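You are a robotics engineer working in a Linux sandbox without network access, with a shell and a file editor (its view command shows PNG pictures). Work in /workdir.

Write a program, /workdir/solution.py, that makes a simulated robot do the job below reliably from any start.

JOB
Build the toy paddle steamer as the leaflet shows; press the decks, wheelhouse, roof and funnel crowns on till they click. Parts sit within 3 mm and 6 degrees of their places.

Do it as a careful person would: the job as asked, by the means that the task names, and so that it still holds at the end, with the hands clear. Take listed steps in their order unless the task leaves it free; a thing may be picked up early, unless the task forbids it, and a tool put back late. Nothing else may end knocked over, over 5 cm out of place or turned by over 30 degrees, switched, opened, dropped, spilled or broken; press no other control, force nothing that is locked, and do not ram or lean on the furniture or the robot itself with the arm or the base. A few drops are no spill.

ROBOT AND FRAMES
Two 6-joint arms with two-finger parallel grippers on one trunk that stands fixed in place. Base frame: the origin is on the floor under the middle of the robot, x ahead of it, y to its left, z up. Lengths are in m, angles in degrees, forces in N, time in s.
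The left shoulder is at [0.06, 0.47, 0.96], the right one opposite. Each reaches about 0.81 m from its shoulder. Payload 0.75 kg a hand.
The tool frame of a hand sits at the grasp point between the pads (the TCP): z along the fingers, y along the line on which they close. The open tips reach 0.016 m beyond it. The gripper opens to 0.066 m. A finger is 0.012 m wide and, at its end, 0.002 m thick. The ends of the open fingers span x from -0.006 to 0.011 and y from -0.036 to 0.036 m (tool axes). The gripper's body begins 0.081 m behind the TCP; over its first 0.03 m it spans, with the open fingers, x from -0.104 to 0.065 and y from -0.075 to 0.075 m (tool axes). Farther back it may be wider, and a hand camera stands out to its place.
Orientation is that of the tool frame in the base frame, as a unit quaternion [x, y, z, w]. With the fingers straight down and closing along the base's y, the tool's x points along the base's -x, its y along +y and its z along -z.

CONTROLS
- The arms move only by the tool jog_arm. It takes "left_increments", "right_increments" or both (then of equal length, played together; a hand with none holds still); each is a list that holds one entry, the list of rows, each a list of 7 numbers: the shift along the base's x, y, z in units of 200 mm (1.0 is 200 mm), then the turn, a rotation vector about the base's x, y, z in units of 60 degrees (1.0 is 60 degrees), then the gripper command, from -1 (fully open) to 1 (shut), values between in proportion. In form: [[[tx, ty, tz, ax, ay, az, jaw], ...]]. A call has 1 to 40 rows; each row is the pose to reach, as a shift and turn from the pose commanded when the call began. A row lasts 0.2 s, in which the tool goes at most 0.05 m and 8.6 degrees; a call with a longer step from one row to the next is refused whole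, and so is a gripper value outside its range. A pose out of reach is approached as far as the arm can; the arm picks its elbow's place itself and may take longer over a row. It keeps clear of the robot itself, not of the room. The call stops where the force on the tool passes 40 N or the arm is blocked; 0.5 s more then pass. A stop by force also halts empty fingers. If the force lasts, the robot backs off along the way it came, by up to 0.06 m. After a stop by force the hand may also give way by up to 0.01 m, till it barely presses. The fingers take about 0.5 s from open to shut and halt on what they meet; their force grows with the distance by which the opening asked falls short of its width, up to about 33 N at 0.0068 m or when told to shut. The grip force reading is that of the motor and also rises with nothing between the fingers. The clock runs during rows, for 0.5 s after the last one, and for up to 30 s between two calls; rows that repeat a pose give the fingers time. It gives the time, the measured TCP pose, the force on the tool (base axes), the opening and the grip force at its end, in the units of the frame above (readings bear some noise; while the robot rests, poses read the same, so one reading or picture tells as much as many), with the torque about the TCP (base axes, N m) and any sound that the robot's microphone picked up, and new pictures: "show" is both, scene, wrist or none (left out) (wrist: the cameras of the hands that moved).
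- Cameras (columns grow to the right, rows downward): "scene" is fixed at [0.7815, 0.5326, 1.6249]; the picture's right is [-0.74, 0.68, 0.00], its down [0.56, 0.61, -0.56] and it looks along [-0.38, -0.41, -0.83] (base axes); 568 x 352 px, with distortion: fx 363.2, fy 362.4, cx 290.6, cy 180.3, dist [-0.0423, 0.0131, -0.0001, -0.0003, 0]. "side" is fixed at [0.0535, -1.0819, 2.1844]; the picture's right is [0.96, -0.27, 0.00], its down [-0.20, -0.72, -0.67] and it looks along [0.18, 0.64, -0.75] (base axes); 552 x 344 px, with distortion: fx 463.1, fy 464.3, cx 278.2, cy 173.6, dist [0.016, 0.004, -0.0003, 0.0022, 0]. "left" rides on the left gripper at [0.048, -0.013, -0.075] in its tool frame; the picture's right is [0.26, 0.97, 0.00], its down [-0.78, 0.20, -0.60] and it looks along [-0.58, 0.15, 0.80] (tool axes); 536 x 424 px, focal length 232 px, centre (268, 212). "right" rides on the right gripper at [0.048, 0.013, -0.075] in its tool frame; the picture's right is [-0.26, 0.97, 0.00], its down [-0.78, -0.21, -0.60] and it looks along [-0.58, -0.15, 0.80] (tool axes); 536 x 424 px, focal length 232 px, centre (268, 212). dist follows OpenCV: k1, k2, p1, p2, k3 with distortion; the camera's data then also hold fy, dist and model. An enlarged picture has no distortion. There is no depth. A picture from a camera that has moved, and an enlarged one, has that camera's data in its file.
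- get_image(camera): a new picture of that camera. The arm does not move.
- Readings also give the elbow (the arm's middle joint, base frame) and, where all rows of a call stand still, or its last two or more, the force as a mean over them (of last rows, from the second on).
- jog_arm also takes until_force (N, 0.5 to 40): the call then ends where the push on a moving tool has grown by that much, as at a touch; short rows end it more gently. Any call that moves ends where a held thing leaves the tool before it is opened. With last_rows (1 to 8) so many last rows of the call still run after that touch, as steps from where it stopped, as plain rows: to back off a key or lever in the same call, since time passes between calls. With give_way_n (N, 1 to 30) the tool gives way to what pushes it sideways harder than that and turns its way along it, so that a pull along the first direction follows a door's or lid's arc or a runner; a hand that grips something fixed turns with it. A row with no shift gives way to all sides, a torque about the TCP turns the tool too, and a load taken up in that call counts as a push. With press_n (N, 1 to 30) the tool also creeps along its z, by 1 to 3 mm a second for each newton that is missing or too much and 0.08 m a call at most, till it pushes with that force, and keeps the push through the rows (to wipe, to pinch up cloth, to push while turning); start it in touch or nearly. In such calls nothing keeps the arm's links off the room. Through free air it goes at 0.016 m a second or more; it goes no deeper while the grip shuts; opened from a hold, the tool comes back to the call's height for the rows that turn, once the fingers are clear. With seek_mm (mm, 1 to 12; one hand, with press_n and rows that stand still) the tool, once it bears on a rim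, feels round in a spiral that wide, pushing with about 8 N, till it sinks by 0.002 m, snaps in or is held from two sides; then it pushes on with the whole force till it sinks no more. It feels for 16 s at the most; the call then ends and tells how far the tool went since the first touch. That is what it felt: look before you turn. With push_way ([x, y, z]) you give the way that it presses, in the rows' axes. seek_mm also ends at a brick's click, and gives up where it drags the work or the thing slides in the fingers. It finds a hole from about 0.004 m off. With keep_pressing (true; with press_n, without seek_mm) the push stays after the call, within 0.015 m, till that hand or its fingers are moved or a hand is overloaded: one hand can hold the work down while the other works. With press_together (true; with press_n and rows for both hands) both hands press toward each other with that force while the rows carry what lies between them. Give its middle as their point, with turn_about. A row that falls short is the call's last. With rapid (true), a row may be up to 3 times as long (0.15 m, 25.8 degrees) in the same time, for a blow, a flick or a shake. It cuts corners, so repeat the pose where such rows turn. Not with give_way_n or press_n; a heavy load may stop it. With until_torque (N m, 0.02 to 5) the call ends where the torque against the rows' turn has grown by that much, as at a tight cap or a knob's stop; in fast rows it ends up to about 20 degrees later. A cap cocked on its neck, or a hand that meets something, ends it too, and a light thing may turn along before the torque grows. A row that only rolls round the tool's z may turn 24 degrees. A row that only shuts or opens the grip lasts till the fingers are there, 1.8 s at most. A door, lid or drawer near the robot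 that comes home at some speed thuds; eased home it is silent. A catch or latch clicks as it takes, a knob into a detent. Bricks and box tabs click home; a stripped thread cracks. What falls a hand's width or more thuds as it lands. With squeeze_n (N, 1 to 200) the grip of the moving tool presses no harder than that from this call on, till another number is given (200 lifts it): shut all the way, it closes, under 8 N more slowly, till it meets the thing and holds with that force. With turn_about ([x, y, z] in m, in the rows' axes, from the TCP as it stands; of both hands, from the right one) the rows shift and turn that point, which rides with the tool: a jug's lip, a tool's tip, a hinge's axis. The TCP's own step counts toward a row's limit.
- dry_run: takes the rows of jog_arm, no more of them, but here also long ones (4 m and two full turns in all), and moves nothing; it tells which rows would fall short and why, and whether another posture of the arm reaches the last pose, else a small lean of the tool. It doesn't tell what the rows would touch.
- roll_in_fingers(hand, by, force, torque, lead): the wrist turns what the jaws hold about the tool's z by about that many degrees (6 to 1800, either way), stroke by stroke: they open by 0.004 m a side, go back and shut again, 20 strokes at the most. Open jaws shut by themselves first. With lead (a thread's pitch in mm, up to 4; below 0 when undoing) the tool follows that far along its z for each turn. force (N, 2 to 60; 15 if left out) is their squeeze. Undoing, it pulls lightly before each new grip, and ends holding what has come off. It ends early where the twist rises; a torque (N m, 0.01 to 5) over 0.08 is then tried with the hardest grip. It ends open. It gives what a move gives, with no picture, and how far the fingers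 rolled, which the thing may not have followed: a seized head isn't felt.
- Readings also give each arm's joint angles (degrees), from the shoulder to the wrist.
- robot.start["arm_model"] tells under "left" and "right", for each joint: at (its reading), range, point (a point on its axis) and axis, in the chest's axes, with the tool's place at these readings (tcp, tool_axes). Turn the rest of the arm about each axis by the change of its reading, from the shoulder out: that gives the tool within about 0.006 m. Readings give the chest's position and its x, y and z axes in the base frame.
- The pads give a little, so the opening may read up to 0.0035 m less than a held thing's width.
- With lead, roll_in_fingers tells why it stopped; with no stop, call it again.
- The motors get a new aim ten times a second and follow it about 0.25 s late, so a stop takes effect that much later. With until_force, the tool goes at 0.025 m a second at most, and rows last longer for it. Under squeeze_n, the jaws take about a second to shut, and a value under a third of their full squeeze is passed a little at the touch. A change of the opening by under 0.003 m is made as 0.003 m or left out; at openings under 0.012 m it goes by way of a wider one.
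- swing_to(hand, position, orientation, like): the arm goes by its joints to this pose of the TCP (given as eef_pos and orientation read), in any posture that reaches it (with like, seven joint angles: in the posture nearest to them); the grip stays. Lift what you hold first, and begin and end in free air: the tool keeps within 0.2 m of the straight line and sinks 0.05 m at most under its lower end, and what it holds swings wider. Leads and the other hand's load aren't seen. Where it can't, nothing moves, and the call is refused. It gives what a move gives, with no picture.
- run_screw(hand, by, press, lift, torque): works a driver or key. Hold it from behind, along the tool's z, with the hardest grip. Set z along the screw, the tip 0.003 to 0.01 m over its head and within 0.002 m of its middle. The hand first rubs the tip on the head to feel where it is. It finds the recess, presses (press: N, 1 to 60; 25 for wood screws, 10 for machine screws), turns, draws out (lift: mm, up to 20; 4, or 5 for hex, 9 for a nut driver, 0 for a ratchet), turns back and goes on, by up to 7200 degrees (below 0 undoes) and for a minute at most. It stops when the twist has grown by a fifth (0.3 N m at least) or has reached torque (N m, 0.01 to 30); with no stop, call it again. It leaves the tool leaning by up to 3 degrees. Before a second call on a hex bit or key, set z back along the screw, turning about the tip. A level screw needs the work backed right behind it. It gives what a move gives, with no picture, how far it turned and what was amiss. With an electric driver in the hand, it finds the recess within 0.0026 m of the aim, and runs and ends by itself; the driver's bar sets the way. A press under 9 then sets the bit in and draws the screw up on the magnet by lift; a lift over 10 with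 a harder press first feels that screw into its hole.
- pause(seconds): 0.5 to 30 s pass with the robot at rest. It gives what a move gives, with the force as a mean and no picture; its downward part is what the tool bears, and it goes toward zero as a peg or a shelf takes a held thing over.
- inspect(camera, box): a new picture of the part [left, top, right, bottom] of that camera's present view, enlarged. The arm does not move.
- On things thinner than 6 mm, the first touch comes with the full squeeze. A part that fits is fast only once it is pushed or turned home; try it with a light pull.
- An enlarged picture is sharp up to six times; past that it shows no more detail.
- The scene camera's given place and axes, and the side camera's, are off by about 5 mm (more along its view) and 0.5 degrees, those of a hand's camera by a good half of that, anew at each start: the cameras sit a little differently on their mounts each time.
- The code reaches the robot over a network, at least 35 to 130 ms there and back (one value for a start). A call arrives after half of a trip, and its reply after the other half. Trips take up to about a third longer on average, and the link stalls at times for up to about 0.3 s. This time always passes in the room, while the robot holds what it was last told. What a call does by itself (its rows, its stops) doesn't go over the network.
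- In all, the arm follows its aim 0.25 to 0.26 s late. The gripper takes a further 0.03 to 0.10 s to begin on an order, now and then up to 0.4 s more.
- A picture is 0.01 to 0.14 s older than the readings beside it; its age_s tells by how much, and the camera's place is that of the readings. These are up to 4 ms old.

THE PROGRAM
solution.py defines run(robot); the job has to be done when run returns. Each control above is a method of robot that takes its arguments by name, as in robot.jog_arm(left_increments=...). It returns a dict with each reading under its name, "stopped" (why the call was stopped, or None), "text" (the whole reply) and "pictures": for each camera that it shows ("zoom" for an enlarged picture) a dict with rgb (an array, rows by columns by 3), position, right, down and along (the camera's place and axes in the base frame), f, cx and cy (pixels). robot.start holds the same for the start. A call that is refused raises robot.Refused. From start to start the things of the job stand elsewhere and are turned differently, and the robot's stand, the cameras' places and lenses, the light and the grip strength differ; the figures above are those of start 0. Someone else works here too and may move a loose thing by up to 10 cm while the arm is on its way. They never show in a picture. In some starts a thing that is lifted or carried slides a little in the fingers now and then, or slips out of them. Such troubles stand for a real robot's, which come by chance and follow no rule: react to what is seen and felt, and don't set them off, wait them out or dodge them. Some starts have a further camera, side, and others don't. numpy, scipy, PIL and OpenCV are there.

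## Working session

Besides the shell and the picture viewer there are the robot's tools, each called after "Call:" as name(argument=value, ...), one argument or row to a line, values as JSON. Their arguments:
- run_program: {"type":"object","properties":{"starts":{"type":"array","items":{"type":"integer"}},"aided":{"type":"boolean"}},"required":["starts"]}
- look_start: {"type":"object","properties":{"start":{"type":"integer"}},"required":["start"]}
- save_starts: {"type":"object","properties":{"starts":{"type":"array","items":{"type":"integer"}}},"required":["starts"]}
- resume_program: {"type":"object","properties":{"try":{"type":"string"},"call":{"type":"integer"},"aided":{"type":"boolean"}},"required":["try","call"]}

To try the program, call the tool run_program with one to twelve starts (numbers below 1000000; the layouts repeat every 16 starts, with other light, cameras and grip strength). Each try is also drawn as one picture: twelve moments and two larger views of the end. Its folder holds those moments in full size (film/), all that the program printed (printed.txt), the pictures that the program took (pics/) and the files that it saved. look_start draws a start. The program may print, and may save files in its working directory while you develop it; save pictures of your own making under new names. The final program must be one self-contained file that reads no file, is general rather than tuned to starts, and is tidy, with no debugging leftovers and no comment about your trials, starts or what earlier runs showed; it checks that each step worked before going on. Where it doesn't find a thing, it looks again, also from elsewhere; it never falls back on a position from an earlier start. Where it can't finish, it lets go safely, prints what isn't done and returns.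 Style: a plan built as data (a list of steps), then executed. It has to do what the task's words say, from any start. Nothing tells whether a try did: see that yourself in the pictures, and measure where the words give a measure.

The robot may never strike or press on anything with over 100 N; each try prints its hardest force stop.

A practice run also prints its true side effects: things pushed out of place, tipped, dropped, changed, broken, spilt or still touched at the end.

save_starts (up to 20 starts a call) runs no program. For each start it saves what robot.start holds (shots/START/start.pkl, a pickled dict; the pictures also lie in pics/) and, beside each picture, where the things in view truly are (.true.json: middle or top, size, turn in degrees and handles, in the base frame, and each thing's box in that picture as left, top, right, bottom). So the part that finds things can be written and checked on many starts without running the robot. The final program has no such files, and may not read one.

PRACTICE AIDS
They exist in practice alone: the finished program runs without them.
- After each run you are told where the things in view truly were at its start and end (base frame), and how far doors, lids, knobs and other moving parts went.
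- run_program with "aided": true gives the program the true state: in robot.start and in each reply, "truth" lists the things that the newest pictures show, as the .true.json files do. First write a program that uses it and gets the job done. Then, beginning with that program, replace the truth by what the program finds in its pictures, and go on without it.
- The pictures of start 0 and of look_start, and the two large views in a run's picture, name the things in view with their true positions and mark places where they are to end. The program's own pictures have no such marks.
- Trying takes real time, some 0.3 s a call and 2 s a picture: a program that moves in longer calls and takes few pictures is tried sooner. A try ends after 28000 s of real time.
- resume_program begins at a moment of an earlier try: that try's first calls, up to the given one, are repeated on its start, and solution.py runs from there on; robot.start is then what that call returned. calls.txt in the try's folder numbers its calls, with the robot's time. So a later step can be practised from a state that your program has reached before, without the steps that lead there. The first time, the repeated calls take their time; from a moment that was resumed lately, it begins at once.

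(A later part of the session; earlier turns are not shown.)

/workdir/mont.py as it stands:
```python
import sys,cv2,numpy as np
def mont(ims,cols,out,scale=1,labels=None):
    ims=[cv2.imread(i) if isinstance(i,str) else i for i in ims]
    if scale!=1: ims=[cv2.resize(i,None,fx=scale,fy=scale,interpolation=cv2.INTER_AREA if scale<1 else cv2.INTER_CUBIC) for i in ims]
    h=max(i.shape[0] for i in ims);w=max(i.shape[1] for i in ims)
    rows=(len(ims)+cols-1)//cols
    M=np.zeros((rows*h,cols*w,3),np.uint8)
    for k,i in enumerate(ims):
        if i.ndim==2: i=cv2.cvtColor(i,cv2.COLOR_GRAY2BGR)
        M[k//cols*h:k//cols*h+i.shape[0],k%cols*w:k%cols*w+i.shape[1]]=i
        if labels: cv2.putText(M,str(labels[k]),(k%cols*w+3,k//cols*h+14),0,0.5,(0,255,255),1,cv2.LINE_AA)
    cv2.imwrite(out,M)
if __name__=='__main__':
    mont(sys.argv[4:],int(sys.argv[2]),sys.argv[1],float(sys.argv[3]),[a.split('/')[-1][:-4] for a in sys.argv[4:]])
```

```bash
cd /workdir && cp -r src old/src_ctx13a && ls && wc -l src/*.py
```

```text
__pycache__
ba.py
ba7.pkl
build.py
cal.py
cal0.pkl
cal1.pkl
cal2.pkl
cal3.pkl
col.py
det.py
det2.py
dev.py
diag.py
diag2.py
dims.json
dry.py
e1.py
ed.py
fixed.json
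foot.py
heard.py
hunts.py
ims.py
lab.py
lay.py
layouts.pkl
lg.sh
lst.py
m0.pkl
m1.pkl
mklay.py
mon.sh
mont.py
o0
o1
old
ortho.py
ov.py
parts7.pkl
pics
pl.py
plot.py
pshapes.py
rec.py
reg.py
rp
runs
sfm.py
shots
show.py
sm.sh
sol.sh
solution.py
src
start0
stitch.py
sv.py
t1.py
t10.py
t11.py
t12.py
t13.py
t14.py
t15.py
t16.py
t17.py
t18.py
t19.py
t2.py
t20.py
t21.py
t22.py
t23.py
t24.py
t25.py
t26.py
t27.py
t28.py
t29.py
t3.py
t30.py
t31.py
t32.py
t33.py
t34.py
t35.py
t36.py
t37.py
t38.py
t39.py
t4.py
t5.py
t50.py
t51.py
t52.py
t53.py
t54.py
t55.py
t56.py
t57.py
t58.py
t59.py
t6.py
t60.py
t61.py
t62.py
t63.py
t64.py
t65.py
t66.py
t67.py
t68.py
t69.py
t7.py
t8.py
t9.py
tp.py
tx.py
txt.py
v
wm.py
x1.py
x2.py
    99 src/a_geom.py
   178 src/b_solids.py
   212 src/c_parts.py
   274 src/d_sight.py
   158 src/e_belief.py
   161 src/f_arm.py
   284 src/g2_search.py
   152 src/g_bench.py
   438 src/h_plan.py
   205 src/i_look.py
   433 src/j_work.py
  2594 total
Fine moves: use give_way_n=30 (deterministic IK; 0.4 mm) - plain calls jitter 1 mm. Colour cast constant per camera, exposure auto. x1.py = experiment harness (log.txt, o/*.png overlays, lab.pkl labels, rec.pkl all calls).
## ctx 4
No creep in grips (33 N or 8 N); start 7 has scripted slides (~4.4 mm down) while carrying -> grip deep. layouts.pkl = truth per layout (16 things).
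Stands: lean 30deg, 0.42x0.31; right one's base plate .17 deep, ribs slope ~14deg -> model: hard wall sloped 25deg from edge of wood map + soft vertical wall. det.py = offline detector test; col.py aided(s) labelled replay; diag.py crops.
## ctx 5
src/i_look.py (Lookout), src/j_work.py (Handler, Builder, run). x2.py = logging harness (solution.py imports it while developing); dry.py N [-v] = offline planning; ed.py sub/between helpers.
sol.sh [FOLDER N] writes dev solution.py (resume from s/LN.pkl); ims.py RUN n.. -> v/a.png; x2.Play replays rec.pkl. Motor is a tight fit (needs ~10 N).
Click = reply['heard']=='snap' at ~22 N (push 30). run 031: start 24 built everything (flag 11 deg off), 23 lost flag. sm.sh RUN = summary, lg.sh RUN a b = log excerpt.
## ctx 6
Servo noise (0.1-0.15 deg per joint per call, ~0.7 mm) is inherent in all modes; fixed play + gain filter. Force reading z<2.5 in free descent. mon.sh logs memory to v/mon.txt. Dev starts 32..47.
```

```bash
cd /workdir && cat src/g2_search.py
```

```text
from g_bench import *


# ---------------------------------------------------------------- searching by colour

LIGHT = {'white', 'pale', 'steel', 'striped'}
ALIKE = {'white': LIGHT, 'pale': LIGHT | {'grey'}, 'steel': LIGHT | {'grey'}, 'striped': LIGHT | {'orange'},
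         'grey': LIGHT | {'grey', 'black'}, 'brown': {'brown', 'orange', 'red'}, 'yellow': {'yellow', 'orange'},
         'cream': {'cream', 'yellow'}, 'dusk': set(COLOURS), 'black': set(COLOURS) - {'white', 'cream'}}


@functools.cache
def silhouette(kind, direction, up):
    """Points on a part and just beside it as seen along a direction, their colours and their weights."""
    shape, sight = kind.shape, unit(np.array(direction, float))
    across = np.linalg.svd(sight[None])[2][1:]
    flat = (shape.corners - shape.middle) @ across.T
    step = math.sqrt(ConvexHull(flat).volume / 300)
    margin = max(1, 2.5 * MM / step)
    (u0, v0), (u1, v1) = flat.min(0) - (margin + 1.4) * step, flat.max(0) + (margin + 1.4) * step
    grid = np.moveaxis(np.mgrid[u0:u1:step, v0:v1:step], 0, -1)
    rays = unit(grid @ across + 50 * sight)
    depth, _, colour, normal = cast([(shape, frame(50 * sight - shape.middle))], rays.reshape(-1, 3))
    depth, colour = depth.reshape(grid.shape[:2]), shaded(colour, normal, up).reshape(grid.shape[:2])
    gap, nearest = ndimage.distance_transform_edt(np.isinf(depth), return_indices=True)
    points = rays * depth[tuple(nearest)][..., None] + shape.middle - 50 * sight
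    inside, beside = np.flatnonzero(gap == 0), np.flatnonzero((gap > margin) & (gap <= margin + 1))
    random = np.random.default_rng(0)
    inside, beside = random.permutation(inside)[:110], random.permutation(beside)[:50]
    weights = np.where(colour.ravel()[inside] == 'dusk', 0.4, 1)
    return (np.insert(points.reshape(-1, 3)[np.r_[inside, beside]], 3, 1, 1).T.astype(np.float32),
            np.array([kind.palette.index(name) for name in colour.ravel()[np.r_[inside, beside]]]),
            np.r_[weights / weights.sum(), np.full(len(beside), 1 / len(beside))])


class Clues:
    """What a view says for and against a part's colours at each pixel, known things aside."""

    def __init__(self, view, kind, things):
        self.view, self.kind, self.camera = view, kind, view.camera
        covers = view.covers(things)
        covered = np.any(list(covers.values()), 0)
        self.votes = np.zeros((len(kind.palette), *view.size[::-1] + 2), np.float32)
        strictness = 1 if kind.colour in ('white', 'pale', 'steel', 'grey', 'black') else 0.4
        wooden = likeness('table', view.hsv)
        against = (0.2 + 0.6 * wooden * (view.hsv[..., 2] > 0.45)) * ~covered
        votes = self.votes[:, 1:-1, 1:-1]
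        votes[0] = 0.5 * strictness * (wooden - 1) * ~covered
        for index, colour in enumerate(kind.palette[1:], 1):
            like = view.map_of(colour)
            for other in covers.keys() & ALIKE.get(colour, {colour}):
                like[covers[other] > 0] = 0
            votes[index] = like - (1 - like) * against
            votes[0] = np.minimum(votes[0], -1.6 * strictness * like * (colour == kind.colour))

    def score(self, poses):
        """How well (-1 to 1) the view bears out each of these poses."""
        ups = np.rint(poses[:, 2, :3] * (self.kind.colour in METALS)).astype(int)
        poses = inverse(self.camera) @ poses
        middles = poses[:, :3, :3] @ self.kind.shape.middle + poses[:, :3, 3]
        rows = np.flatnonzero(self.view.shows(self.view.project(middles), -100))
        directions = np.rint(4 * np.einsum('ni,nij->nj', unit(middles), poses[:, :3, :3]))[rows].astype(int)
        keys, scores = np.c_[directions, ups[rows]] @ 9 ** np.arange(6), np.zeros(len(poses))
        lens = np.c_[np.eye(3, 2) * self.view.focal, [*self.view.centre + 1.5, 1]]
        projections = (lens @ poses[:, :3]).swapaxes(0, 1).astype(np.float32)
        for key, first in zip(*np.unique(keys, return_index=True)):
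            points, colours, weights = silhouette(self.kind, tuple(directions[first]), tuple(ups[rows[first]]))
            chosen = rows[keys == key]
            across, down, ahead = projections[:, chosen] @ points
            columns, lines = (across / ahead).astype(int), (down / ahead).astype(int)
            places = np.ravel_multi_index((colours, lines, columns), self.votes.shape, mode='clip')
            scores[chosen] = self.votes.take(places) @ weights
        return np.maximum(scores, scores / 4)

    def proposals(self, rotations, spots):
        """The few poses about these spots on the table that this view favours most."""
        shape, eye, floor = self.kind.shape, self.camera[:3, 3], spots[0, 2]
        spots = spots + Z * shape.middle[2]
        pixels = self.view.project(carry(inverse(self.camera), spots))
        shown = self.view.shows(pixels, 0)
        window = round(1.3 * shape.girth * self.view.focal / (eye[2] - floor))
        density = cv2.blur(self.votes[1, 1:-1, 1:-1].clip(0), (window, window))
        spots = spots[shown][density[tuple(np.rint(pixels[shown]).astype(int).T[::-1])] > 0.1]
        heights = floor - ((shape.corners - shape.middle) @ rotations[:, 2].T).min(0)
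        middles = eye + (spots - eye)[:, None] * ((heights - eye[2]) / (spots[:, 2:] - eye[2]))[..., None]
        poses = frame(middles - rotations @ shape.middle, rotations).reshape(-1, 4, 4)
        return leaders(shape, poses, self.score(poses), 8)


def leaders(shape, poses, scores, count):
    """The best poses with a positive score, no two of them at one place."""
    middles, chosen = poses[:, :3, :3] @ shape.middle + poses[:, :3, 3], []
    while len(chosen) < count and (scores > 0).any():
        chosen.append(scores.argmax())
        scores = np.where(length(middles - middles[chosen[-1]]) < 0.7 * shape.radius, 0, scores)
    return poses[chosen]


@functools.cache
def attitudes(kind, ups):
    """The rotations that point one of these directions of a part upward, look-alikes left out."""
    step = np.clip(5 * MM / kind.shape.radius, 10 * DEG, 20 * DEG)
    return kind.distinct([turn(Z * yaw) @ Rotation.align_vectors([Z], [up])[0].as_matrix()
                          for up in ups for yaw in np.arange(0, math.tau, step)], 0.6 * step)


@functools.cache
def tumbles(kind):
    """Rotations of a part all round, look-alikes left out."""
    return kind.distinct(Rotation.random(3000, 0).as_matrix(), 16 * DEG)


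def polish(clues, pose, deviations):
    """Climb from a pose to the one that all views together favour."""
    middle, random = clues[0].kind.shape.middle, np.random.default_rng(0)
    for scale in (1, 1, 0.7, 0.5, 0.35, 0.25):
        twists = random.standard_normal((120, 6)) * np.sqrt(np.diag(deviations)) * scale
        rotations = Rotation.from_rotvec(twists[:, 3:]).as_matrix() @ pose[:3, :3]
        poses = frame(carry(pose, middle) + twists[:, :3] - rotations @ middle, rotations)
        best = np.argsort(-sum(clue.score(poses) for clue in clues))[:5]
        pose = nudged(pose @ frame(middle), twists[best].mean(0)) @ frame(-middle)
    return pose


def merits(clues, poses):
    """How well the two best views bear out each pose, less what any view holds against it."""
    scores = np.sort([clue.score(poses) for clue in clues], 0)
    return scores[-2:].mean(0) + scores.clip(max=0).sum(0) / 2


def search(clues, ground, floor, ups, lifts, tilt=0):
    """Poses at which the views seem to show a part, with their merits, the best first."""
    kind, poses, loose = clues[0].kind, [np.zeros((0, 4, 4))], len(ups) > 1
    pitch, margin = 2 * MM + kind.shape.girth / 7, max(2 * kind.shape.girth - 50 * MM, (4 + 20 * loose) * MM)
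    spots = np.mgrid[0.15:0.8:pitch, -0.72:0.62:pitch, :1].reshape(3, -1).T + Z * floor
    spots = spots[ground.offshore(spots) < margin + 15 * MM]
    for clue in clues:
        for pose in clue.proposals(attitudes(kind, ups), spots):
            toward = clue.camera[:3, 3] - carry(pose, kind.shape.middle)
            poses.append(shifted(pose, np.outer(lifts, toward / toward[2]) * MM))
    poses = np.concatenate(poses)
    poses, found = poses[ground.offshore(carry_all(poses, kind.shape.middle[None])[:, 0]) < margin], []
    deviations = spread(2.5, 2.5, 2 * (len(lifts) > 1), tilt * loose, tilt * loose, 12 if loose else 6)
    for pose in leaders(kind.shape, poses, merits(clues, poses), 8):
        witnesses = [clue for clue in clues if clue.score(pose[None])[0] > 0]
        pose = polish(witnesses, pose, deviations)
        rivals = [pose]
        if loose and len(lifts) > 1:
            turned = frame(carry(pose, kind.shape.middle), tumbles(kind)) @ frame(-kind.shape.middle)
            rivals += [polish(witnesses, turned[row], deviations) for row in np.argsort(-merits(clues, turned))[:2]]
        found += zip(merits(clues, np.array(rivals)), rivals)
    return sorted(found, key=lambda pair: -pair[0])


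def clashes(bench, thing):
    """Whether a part would reach well into the table or into a known thing, or stand sunk in one."""
    feet = thing.corners[thing.corners[:, 2] < thing.bottom + MM] + 2 * MM * Z
    for other in bench.things:
        inward = inverse(other.pose)
        if (other.shape.contains(carry(inward, thing.corners), 2.5 * MM)
                or all(other.shape.contains(foot[None], 1.2 * MM) for foot in carry(inward, feet))):
            return True
    return thing.bottom < bench.floor - 4 * MM


def adopt(bench, clues, poses, covariance, least):
    """Take a part among the known things, at that one of these poses where its edges fit best, if well enough."""
    def fits(thing, scores):
        qualities = (bench.measure(clues[index].view, thing) for index in np.argsort(-scores) if scores[index])
        return (quality for quality in qualities if quality is not None)

    belief, kind = bench.belief, clues[0].kind
    before = best = None, (), belief.mean, belief.covariance
    for pose, scores in zip(poses, np.transpose([clue.score(poses) for clue in clues])):
        *_, belief.mean, belief.covariance = before
        thing = Thing(kind, bench.table, inverse(bench.table.pose) @ pose, covariance)
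        remaining = fits(thing, scores)
        qualities = list(itertools.islice(remaining, 4))
        bench.note('adopt', kind.name, int(pose is not poses[0] and (pose != poses[0]).any()), 'least %.2f' % least, np.round(qualities, 2), thing.pose[:3, 3].round(3), thing.pose[2, :3].round(2))  # DEV
        qualities += [0, 0.45, 0.55][len(qualities):]
        quality = np.average(qualities, weights=(1, 1, 1, 0.5)[:len(qualities)])
        if quality > least and (kind is RACK or not clashes(bench, thing)):
            least, best = quality, (thing, remaining, belief.mean, belief.covariance)
    thing, remaining, belief.mean, belief.covariance = best
    if thing:
        list(itertools.islice(remaining, 4))
        bench.things.append(thing)
    return thing


def mistaken(bench, view, thing):
    """Whether a close view shows that a part lies another way round than was thought; if so, that is put right."""
    others, scores, poses = [other for other in bench.things if other is not thing], [], []
    clues, axes = Clues(view, thing.kind, others), in_axes(view.camera[:3, :3])
    doubt = thing.doubt_from(view.arm.camera)[1] + axes.T @ spread(2, 2, 0.5, 0.1, 0.1, 3) @ axes
    for pose in thing.kind.doubles(thing.pose):
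        fit = fit_shape(view, thing.shape, inverse(view.camera) @ pose, doubt, view.scene(others))
        poses.append(view.camera @ fit.pose if fit else pose)
        credible = fit and fit.quality > (0.8 if scores else GOOD_FIT)
        scores.append(fit.quality + clues.score(poses[-1][None])[0] if credible else 0)
    if max(scores) < scores[0] + 0.06:
        return False
    bench.note('MISTAKEN', thing.kind.name, np.round(scores, 2))  # DEV
    thing.put(bench.table, inverse(bench.table.pose) @ poses[np.argmax(scores)], spread(2, 2, 1, 2, 2, 3))
    bench.measure(view, thing)
    return True


STAND_WIDTH, STAND_HEIGHT, STAND_LEAN = 430 * MM, 270 * MM, 30 * DEG


class Ground:
    """Where the two leaflet stands are, and the straight edges of the table around them."""
    CELL = 4 * MM
    GRID = np.moveaxis(np.mgrid[0:1:CELL, -0.8:0.8:CELL, :1][..., 0], 0, -1)

    def __init__(self, views, things, floor):
        grid, wood, total = self.GRID + Z * floor, 0, 0.004
        for view in views:
            points = carry(inverse(view.camera), grid)
            seen = ~np.any(list(view.covers(things).values()), 0)
            layers = np.stack([seen, seen * likeness('table', view.hsv) * (view.hsv[..., 2] > 0.35)], -1)
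            layers = cv2.remap(np.float32(layers), np.float32(view.project(points)), None, cv2.INTER_LINEAR)
            weight = (points[..., 2] > 0.01) * unit(view.camera[:3, 3] - grid)[..., 2] ** 4
            total, wood = total + weight * layers[..., 0], wood + weight * layers[..., 1]
        woodiness = 2 * wood / total - 1 + 0.004 / total
        self.stands = self.foot_line(woodiness)
        near, left, right = (self.short_of_edge(woodiness, ends, outward) for ends, outward in (
            ([(-0.2, -0.4, 0), (-0.2, 0.4, 0)], -X), ([(-0.3, 0.38, 0), (0, 0.38, 0)], Y),
            ([(-0.3, -0.48, 0), (0, -0.48, 0)], -Y)))
        spanned = near & left & (self.stand_gap(self.GRID, 0) > 0)
        top = spanned & right
        self.depth = (ndimage.distance_transform_edt(top) - ndimage.distance_transform_edt(~top)) * self.CELL
        self.beyond = ndimage.distance_transform_edt(~spanned) * self.CELL

    def foot_line(self, woodiness):
        """The middle of the stands' common foot line: the pose at which their outline best parts wood from card."""
        def contrast(poses):
            before, behind = (woodiness[self.cells(carry_all(poses, points))] for points in (outside, inside))
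            return (before - behind).sum(-1)

        gaps = np.resize([3, 7, 12, 24], 200)[:, None] * MM
        edge = np.r_[np.linspace(Y, -Y, 160) * STAND_WIDTH, np.linspace(0 * X, 0.12 * X, 40) - Y * STAND_WIDTH]
        outside, inside = (edge + sign * gaps * np.repeat([X, Y], (160, 40), 0) for sign in (-1, 1))
        best = np.array([700, -50, 0])
        for steps in ((12, 25, 2), (3, 12, 0.4), (1, 2, 0.1)):
            tries = best + np.mgrid[-12:13, -12:13, -12:13].reshape(3, -1).T * steps
            rotations = Rotation.from_rotvec(tries * Z * DEG).as_matrix()
            best = tries[contrast(frame(tries * (MM, MM, 0), rotations)).argmax()]
        return at(*best[:2], yaw=best[2])

    def short_of_edge(self, woodiness, ends, outward):
        """The cells short of where the wood stops most sharply, going outward from a line in the stands' frame."""
        lines = np.linspace(*ends) + np.arange(-5, 75)[:, None, None] * self.CELL * outward
        profile = woodiness[self.cells(carry(self.stands, lines))].mean(1)
        reach = np.correlate(profile, np.repeat([1, -1], 5)).argmax() * self.CELL
        self.rims = getattr(self, 'rims', []) + [round((reach + ends[0] @ outward) / MM), round(float(np.correlate(profile, np.repeat([1, -1], 5)).max()), 1)]  # DEV
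        return (carry(inverse(self.stands), self.GRID) - ends[0]) @ outward < reach - self.CELL / 2

    def stand_gap(self, points, floor):
        """About how far these points are from the stands; the left one leans away, the right one this way."""
        x, y, z = np.moveaxis(carry(inverse(self.stands), points - Z * floor), -1, 0)
        left = np.maximum(z * math.sin(STAND_LEAN) - x * math.cos(STAND_LEAN), -y)
        right = np.maximum(np.minimum(z / 5, 22 * MM) - x, y)
        return np.max([np.minimum(left, right), abs(y) - STAND_WIDTH, z - STAND_HEIGHT], 0)

    def under(self, outlines):
        """The cells beneath any of these sets of corners."""
        mask = np.zeros(self.GRID.shape[:2], np.uint8)
        for corners in outlines:
            cv2.fillConvexPoly(mask, cv2.convexHull(np.stack(self.cells(corners)[::-1], -1)), 1)
        return mask > 0

    def inland(self, points):
        """How far within the table's free top these points lie."""
        return self.depth[self.cells(points)]

    def offshore(self, points):
        """How far off the table these points lie, counting in its right end, which runs out of view."""
        return self.beyond[self.cells(points)]

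    def cells(self, points):
        cells = np.rint((points[..., :2] - self.GRID[0, 0, :2]) / self.CELL).astype(np.int32)
        return tuple(np.moveaxis(np.clip(cells, 0, np.int32(self.GRID.shape[:2]) - 1), -1, 0))
```

```bash
cd /workdir && cat det2.py | head -60; (time python det2.py 054 055 056 059 064 065) 2>&1 | tail -50
```

```text
"""Replay surveys; print adoptions; save layouts to v/lay*.pkl and overlays of the stands."""
from reg import *
import types
from mont import mont
LAY=pickle.load(open('/workdir/layouts.pkl','rb'))
class B(Logged):
    def note(s,*a): s.notes.append(a)
    def hunt(s,*a): pass
    def panorama(s,*a):
        v=(next(s.given,None) or s.views[-1]) if s.given else super().panorama(*a); s.views.append(v); return v
def survey(f):
    if f[:3] in ('016','017'):
        st,log=pickle.load(open(f'/workdir/runs/{f}/log.pkl','rb')); b=B(types.SimpleNamespace(start=st))
        def gen():
            for i,l in list(enumerate(log))[::4]:
                arm=b.arms[l['hand']=='right']; arm.read(l['read']); b.wood.setdefault(arm,wood_colour(l)); v=View(sharpened(l,[(m['box'],m) for m in log[i+1:i+3]]),b.wood[arm],arm); b.measure_fingers(v); yield v
        b.given=gen()
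    else: b=B(Play(f)); b.given=None
    b.views=[]; b.notes=[]; b.take_stock(); return b
def one(f):
    b=survey(f); s=int(f.split('start')[1]); A=[(a[1],a[2],float(a[3][6:]),float(np.mean(a[4][:3])) if len(a[4]) else 0) for a in b.notes if a[0]=='adopt']
    bad=[t['name'] for t in LAY[s%16] if min(length((x.middle-t['centre'])[:2]) for x in b.things)>.028]
    print(f,'missing',[k.name for k in b.missing],bad or '',(b.ground.stands[:2,3]/MM).round(),' '.join('%s%s %.2f/%.2f'%(k,'~'*(y>0),q,l) for k,y,l,q in A if q<l+.1 and (not y or q>l-.05)),flush=True)
    if f[:3] in ('016','017'): pickle.dump(([(t.kind.name,t.local) for t in b.things],b.ground),open(f'v/lay{s}.pkl','wb'))
    ims=[]
    for k in (3,6):
        v=b.views[k]; im=(v.rgb[...,::-1].clip(0,1)*255).astype(np.uint8).copy()
        for P in ([(0,430,0),(0,0,0),(156,0,270),(156,430,270),(0,430,0)],[(0,0,0),(0,-430,0),(170,-430,0),(22,-430,270),(22,0,270),(170,0,0),(0,0,0)]):
            P=np.concatenate([np.linspace(p,q,30) for p,q in zip(P,P[1:])])*MM; c=carry(inverse(v.camera),carry(b.ground.stands,P)+Z*b.floor)
            for p in v.project(c[c[:,2]>.01]): cv2.circle(im,tuple(p.astype(int).tolist()),4,(255,0,255),-1)
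        ims.append(cv2.resize(im,None,fx=.22,fy=.22,interpolation=cv2.INTER_AREA))
    return ims
if __name__=='__main__':
    import multiprocessing as mp
    F=sorted((os.path.basename(p) for a in sys.argv[1:] for p in glob.glob(f'runs/{a}*')),key=lambda f:int(f.split('start')[1]))
    mont(sum(mp.Pool(2).map(one,F),[]),6,'v/a.png')
054_start101 missing []  [ 628. -142.] hull~ 0.85/0.85 hull~ 0.85/0.85 hull~ 0.85/0.86 paddle wheel~ 0.87/0.87 life ring 0.66/0.58
064_start105 missing []  [615.  48.] hull~ 0.76/0.74 hull~ 0.76/0.76 hull~ 0.83/0.76 paddle wheel~ 0.74/0.79 wheelhouse 0.60/0.58 ballast~ 0.76/0.78 flag 0.46/0.58 flag 0.50/0.58 flag 0.40/0.58 flag 0.35/0.58 flag 0.33/0.58 flag 0.41/0.58 wheelhouse 0.60/0.58 wheelhouse 0.49/0.82 flag 0.45/0.58 flag 0.35/0.58 flag~ 0.78/0.82 wheelhouse 0.62/0.58 wheelhouse~ 0.60/0.60 wheelhouse~ 0.58/0.60 wheelhouse~ 0.58/0.60
064_start102 missing []  [616. -42.] hull~ 0.72/0.77 hull~ 0.80/0.77 hull~ 0.80/0.80 paddle wheel~ 0.83/0.77 upper deck 0.67/0.58 upper deck~ 0.75/0.66 wheelhouse~ 0.84/0.86 ballast~ 0.83/0.86 flag~ 0.84/0.85
054_start106 missing []  [ 682. -175.] hull~ 0.84/0.82 hull~ 0.83/0.83 hull~ 0.83/0.83 paddle wheel~ 0.84/0.85 upper deck 0.66/0.58 ballast~ 0.94/0.90
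054_start103 missing []  [606.  35.] hull~ 0.82/0.81 hull~ 0.81/0.83 hull~ 0.82/0.83 ballast~ 0.86/0.86 ballast~ 0.88/0.86
064_start107 missing []  [678. -39.] hull~ 0.74/0.72 hull~ 0.73/0.73 wheelhouse 0.66/0.58 flag~ 0.89/0.93
065_start104 missing []  [630. -58.] hull~ 0.80/0.81 hull~ 0.80/0.81 hull~ 0.79/0.81 life ring 0.67/0.58 ballast~ 0.78/0.81
054_start108 missing []  [655.  23.] hull~ 0.74/0.75 hull~ 0.74/0.75 hull~ 0.74/0.75 main deck 0.65/0.58 paddle wheel 0.63/0.58 paddle wheel~ 0.75/0.67 mast 0.64/0.58 life ring 0.62/0.58
055_start109 missing []  [600. -75.] hull~ 0.83/0.80 hull~ 0.80/0.81 hull~ 0.81/0.81 main deck~ 0.68/0.71 paddle wheel 0.40/0.58 life ring 0.65/0.58 ballast~ 0.85/0.84
064_start113 missing []  [ 589. -150.] hull~ 0.83/0.82 hull~ 0.80/0.82 hull~ 0.81/0.82 paddle wheel~ 0.86/0.87 paddle wheel~ 0.85/0.87 flag~ 0.87/0.84
055_start110 missing []  [645. -44.] hull~ 0.84/0.84 hull~ 0.81/0.84 hull~ 0.83/0.84 ballast~ 0.86/0.86
055_start114 missing [] ['boat hull', 'clockwork motor', 'deck pillar', 'deck pillar', 'deck pillar', 'boat funnel', 'boat funnel', 'boat saloon', 'boat mast', 'boat flag', 'life ring', 'main deck', 'funnel crown'] [ 652. -125.] hull~ 0.80/0.81 hull~ 0.81/0.81 hull~ 0.84/0.82 paddle wheel~ 0.82/0.86 wheelhouse~ 0.79/0.81 ballast~ 0.80/0.82
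065_start111 missing []  [621. -29.] hull~ 0.81/0.78 hull~ 0.81/0.80 hull~ 0.81/0.80 main deck 0.66/0.58 paddle wheel~ 0.82/0.83 upper deck 0.66/0.58 ballast~ 0.80/0.81
064_start115 missing []  [ 630. -148.] hull~ 0.82/0.82 hull~ 0.82/0.82 hull~ 0.81/0.82 paddle wheel~ 0.85/0.84 paddle wheel~ 0.86/0.85 paddle wheel~ 0.87/0.86
055_start112 missing []  [663.  92.] hull~ 0.75/0.74 hull~ 0.83/0.77 paddle wheel~ 0.82/0.82 life ring 0.19/0.58
054_start116 missing []  [ 670. -154.] hull~ 0.78/0.80 hull~ 0.80/0.80 hull~ 0.84/0.80 paddle wheel~ 0.86/0.86 paddle wheel~ 0.84/0.87 flag 0.62/0.58 flag~ 0.59/0.62
065_start117 missing []  [ 627. -144.] hull~ 0.77/0.77 hull~ 0.77/0.79 hull~ 0.78/0.79 paddle wheel~ 0.88/0.86 life ring 0.65/0.58
059_start122 missing []  [ 690. -179.] hull~ 0.83/0.77 hull~ 0.82/0.82 hull~ 0.78/0.82 paddle wheel~ 0.85/0.87 paddle wheel~ 0.91/0.87 upper deck 0.62/0.58 life ring 0.68/0.58
055_start118 missing []  [616. -46.] hull~ 0.82/0.83 hull~ 0.80/0.83 hull~ 0.81/0.83 paddle wheel~ 0.87/0.88 ballast~ 0.86/0.85
065_start124 missing []  [656.  29.] hull~ 0.80/0.79 main deck 0.63/0.58 main deck~ 0.71/0.64 life ring 0.18/0.58 life ring 0.22/0.58 life ring 0.24/0.58 life ring 0.24/0.58 life ring 0.68/0.67
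065_start119 missing []  [606.  29.] hull~ 0.84/0.86 hull~ 0.84/0.86 main deck 0.61/0.58 main deck~ 0.70/0.62 ballast~ 0.87/0.85
059_start127 missing []  [622. -25.] hull~ 0.80/0.76 hull~ 0.79/0.78 hull~ 0.87/0.78 paddle wheel~ 0.85/0.82 ballast~ 0.80/0.80
059_start121 missing []  [615.  54.] hull~ 0.86/0.83 hull~ 0.86/0.86 paddle wheel~ 0.78/0.76 funnel~ 0.82/0.84 wheelhouse 0.52/0.58 wheelhouse~ 0.54/0.58 ballast~ 0.84/0.86 ballast~ 0.87/0.86 crown~ 0.88/0.89 flag 0.44/0.58 flag 0.52/0.58 flag 0.47/0.58 flag 0.31/0.58 flag 0.40/0.58 flag 0.33/0.61 wheelhouse 0.54/0.58 wheelhouse~ 0.61/0.58 flag 0.43/0.58
059_start132 missing [] ['boat hull', 'ballast bar', 'clockwork motor', 'paddle wheel', 'deck pillar', 'deck pillar', 'deck pillar', 'deck pillar', 'boat funnel', 'boat funnel', 'boat saloon', 'boat flag', 'life ring', 'main deck', 'funnel crown'] [590. -37.] hull~ 0.80/0.81 hull~ 0.82/0.81 hull~ 0.79/0.81 paddle wheel~ 0.84/0.85 upper deck 0.65/0.58 upper deck~ 0.73/0.66 ballast~ 0.89/0.90 flag 0.45/0.58 flag 0.34/0.58 flag 0.37/0.58 flag 0.31/0.58 flag 0.56/0.58 flag~ 0.54/0.58 flag~ 0.54/0.58 flag 0.46/0.58 flag 0.32/0.58 flag 0.64/0.58 flag~ 0.81/0.79 flag~ 0.82/0.82 flag~ 0.80/0.82 flag~ 0.86/0.82
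059_start133 missing []  [ 625. -143.] hull~ 0.82/0.81 hull~ 0.82/0.82 hull~ 0.82/0.82 upper deck 0.65/0.58 life ring 0.67/0.58 ballast~ 0.86/0.90 crown~ 0.88/0.88
056_start167 missing []  [607.  36.] hull~ 0.82/0.84 hull~ 0.83/0.84 hull~ 0.82/0.84 paddle wheel~ 0.83/0.83 paddle wheel~ 0.79/0.84 ballast~ 0.90/0.90 ballast~ 0.89/0.90 crown 0.64/0.58 flag~ 0.90/0.91
056_start161 missing []  [ 591. -150.] hull~ 0.82/0.81 hull~ 0.80/0.82 hull~ 0.83/0.82 mast 0.66/0.58 ballast~ 0.77/0.77 flag~ 0.81/0.77
056_start168 missing []  [625. -58.] hull~ 0.82/0.82 hull~ 0.80/0.82 hull~ 0.86/0.82 ballast~ 0.84/0.82
056_start163 missing []  [ 629. -148.] hull~ 0.79/0.75 hull~ 0.80/0.77 paddle wheel~ 0.81/0.81 paddle wheel~ 0.85/0.81 upper deck 0.65/0.58 upper deck~ 0.73/0.65 wheelhouse~ 0.86/0.86 ballast~ 0.78/0.82
056_start164 missing []  [ 672. -145.] hull~ 0.71/0.72 hull~ 0.72/0.72 hull~ 0.79/0.74 main deck 0.66/0.58 main deck~ 0.75/0.67 paddle wheel~ 0.82/0.79 life ring~ 0.75/0.72 wheelhouse~ 0.91/0.88 ballast~ 0.85/0.78 flag 0.58/0.58 flag~ 0.57/0.58 flag 0.55/0.58 flag 0.52/0.58 flag 0.54/0.58 flag 0.37/0.58 flag 0.57/0.58 flag~ 0.55/0.58 flag~ 0.56/0.58 flag~ 0.57/0.58 flag 0.51/0.58 flag~ 0.57/0.58 flag~ 0.57/0.58 flag 0.12/0.58 flag 0.50/0.58 flag 0.51/0.58 flag~ 0.67/0.58 flag~ 0.63/0.58 flag~ 0.54/0.58 flag~ 0.54/0.58 flag~ 0.81/0.85 flag~ 0.81/0.85 flag~ 0.85/0.85 flag~ 0.87/0.85 flag~ 0.87/0.85 flag~ 0.82/0.86 flag~ 0.82/0.86 flag~ 0.83/0.86

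real	5m24.754s
user	9m49.794s
sys	0m18.477s
```

```bash
cd /workdir && L=$(grep "held thing left" runs/05[0-6]*/log.txt runs/04[4-9]*/log.txt | sed -E 's#runs/([^/]*)/log.txt:\[([0-9]+) .*#\1:\2#'); (time python hunts.py $L) 2>&1 | tail -40 | cut -c1-220
```

```text
052_start138:368 saloon 4 views 1s (array([0.551, 0.116, 0.753]), array([ 0., -0.,  1.])) [('0.70', array([0.99, 1.  , 0.98]))] []
054_start108:479 upper deck 5 views 1s (array([ 0.52 , -0.199,  0.756]), array([0., 0., 1.])) [('0.70', array([0.82, 0.82, 0.63])), ('0.77', array([0.72, 0.72, 0.55]))] []
054_start108:609 wheelhouse 5 views 0s (array([ 0.451, -0.329,  0.758]), array([ 0., -0.,  1.])) [('0.70', array([0.82, 0.86, 0.97]))] []
054_start101:442 upper deck 5 views 2s (array([ 0.46 , -0.418,  0.758]), array([0., 0., 1.])) [('0.70', array([0.69, 0.75, 0.71])), ('0.72', array([0.82, 0.87, 0.83])), ('0.70', array([0.96, 0.94, 0.96]))] ['funnel']
056_start164:787 roof 5 views 1s (array([ 0.408, -0.212,  0.751]), array([0., 0., 1.])) [('0.70', array([0.97, 0.84, 0.87]))] []
054_start103:498 funnel 5 views 2s (array([0.429, 0.185, 0.748]), array([0.38, 0.92, 0.02])) [('0.70', array([0.95, 0.97, 0.96]))] []
044_start17:719 crown 5 views 1s (array([ 0.33 , -0.258,  0.758]), array([ 0.61, -0.79,  0.  ])) [('0.70', array([0.72, 0.72, 0.84])), ('0.79', array([0.94, 0.84, 0.79]))] []
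045_start19:531 upper deck 5 views 1s (array([ 0.497, -0.42 ,  0.755]), array([-0.,  0.,  1.])) [('0.70', array([0.68, 0.61, 0.66])), ('0.70', array([0.77, 0.81, 0.78]))] []
045_start19:692 crown 5 views 0s (array([ 0.431, -0.305,  0.752]), array([ 0., -0.,  1.])) [('0.70', array([0.78, 0.81, 0.78]))] []
045_start22:262 main deck 5 views 1s (array([0.576, 0.286, 0.746]), array([-0., -0.,  1.])) [('0.70', array([0.83, 0.89, 0.85])), ('0.85', array([0.68, 0.71, 0.73]))] []
049_start100:210 main deck 5 views 1s (array([0.535, 0.24 , 0.743]), array([-0., -0.,  1.])) [('0.70', array([0.52, 0.66, 0.72])), ('0.70', array([0.62, 0.81, 0.76]))] []
056_start167:212 ballast 5 views 8s (array([0.359, 0.011, 0.745]), array([-0.  , -0.02,  1.  ])) [('0.95', array([0.75, 0.62, 0.43])), ('0.95', array([0.94, 0.83, 0.7 ])), ('0.95', array([0.72, 0.63, 0.4 ]))] []
056_start168:103 ballast 5 views 1s (array([0.338, 0.04 , 0.735]), array([-0., -0.,  1.])) [('0.70', array([0.95, 0.92, 0.93]))] []
049_start141:149 hull 5 views 2s (array([0.433, 0.036, 0.76 ]), array([-0.,  0.,  1.])) [('0.84', array([0.81, 0.87, 0.83])), ('0.84', array([0.8 , 0.83, 0.87])), ('0.84', array([0.86, 0.84, 0.81]))] []
049_start141:407 pillar 5 views 1s (array([0.396, 0.453, 0.743]), array([ 0.62, -0.79,  0.03])) [('0.70', array([0.91, 0.92, 0.91])), ('0.91', array([0.89, 0.93, 0.93]))] []
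049_start141:440 pillar 5 views 4s (array([0.377, 0.278, 0.775]), array([0., 0., 1.])) [('0.95', array([0.66, 0.76, 0.57])), ('0.95', array([0.75, 0.64, 0.34])), ('0.95', array([0.75, 0.37, 0.68]))] []
044_start16:700 roof 5 views 8s missing [] []

real	0m20.670s
user	0m35.656s
sys	0m1.686s
```

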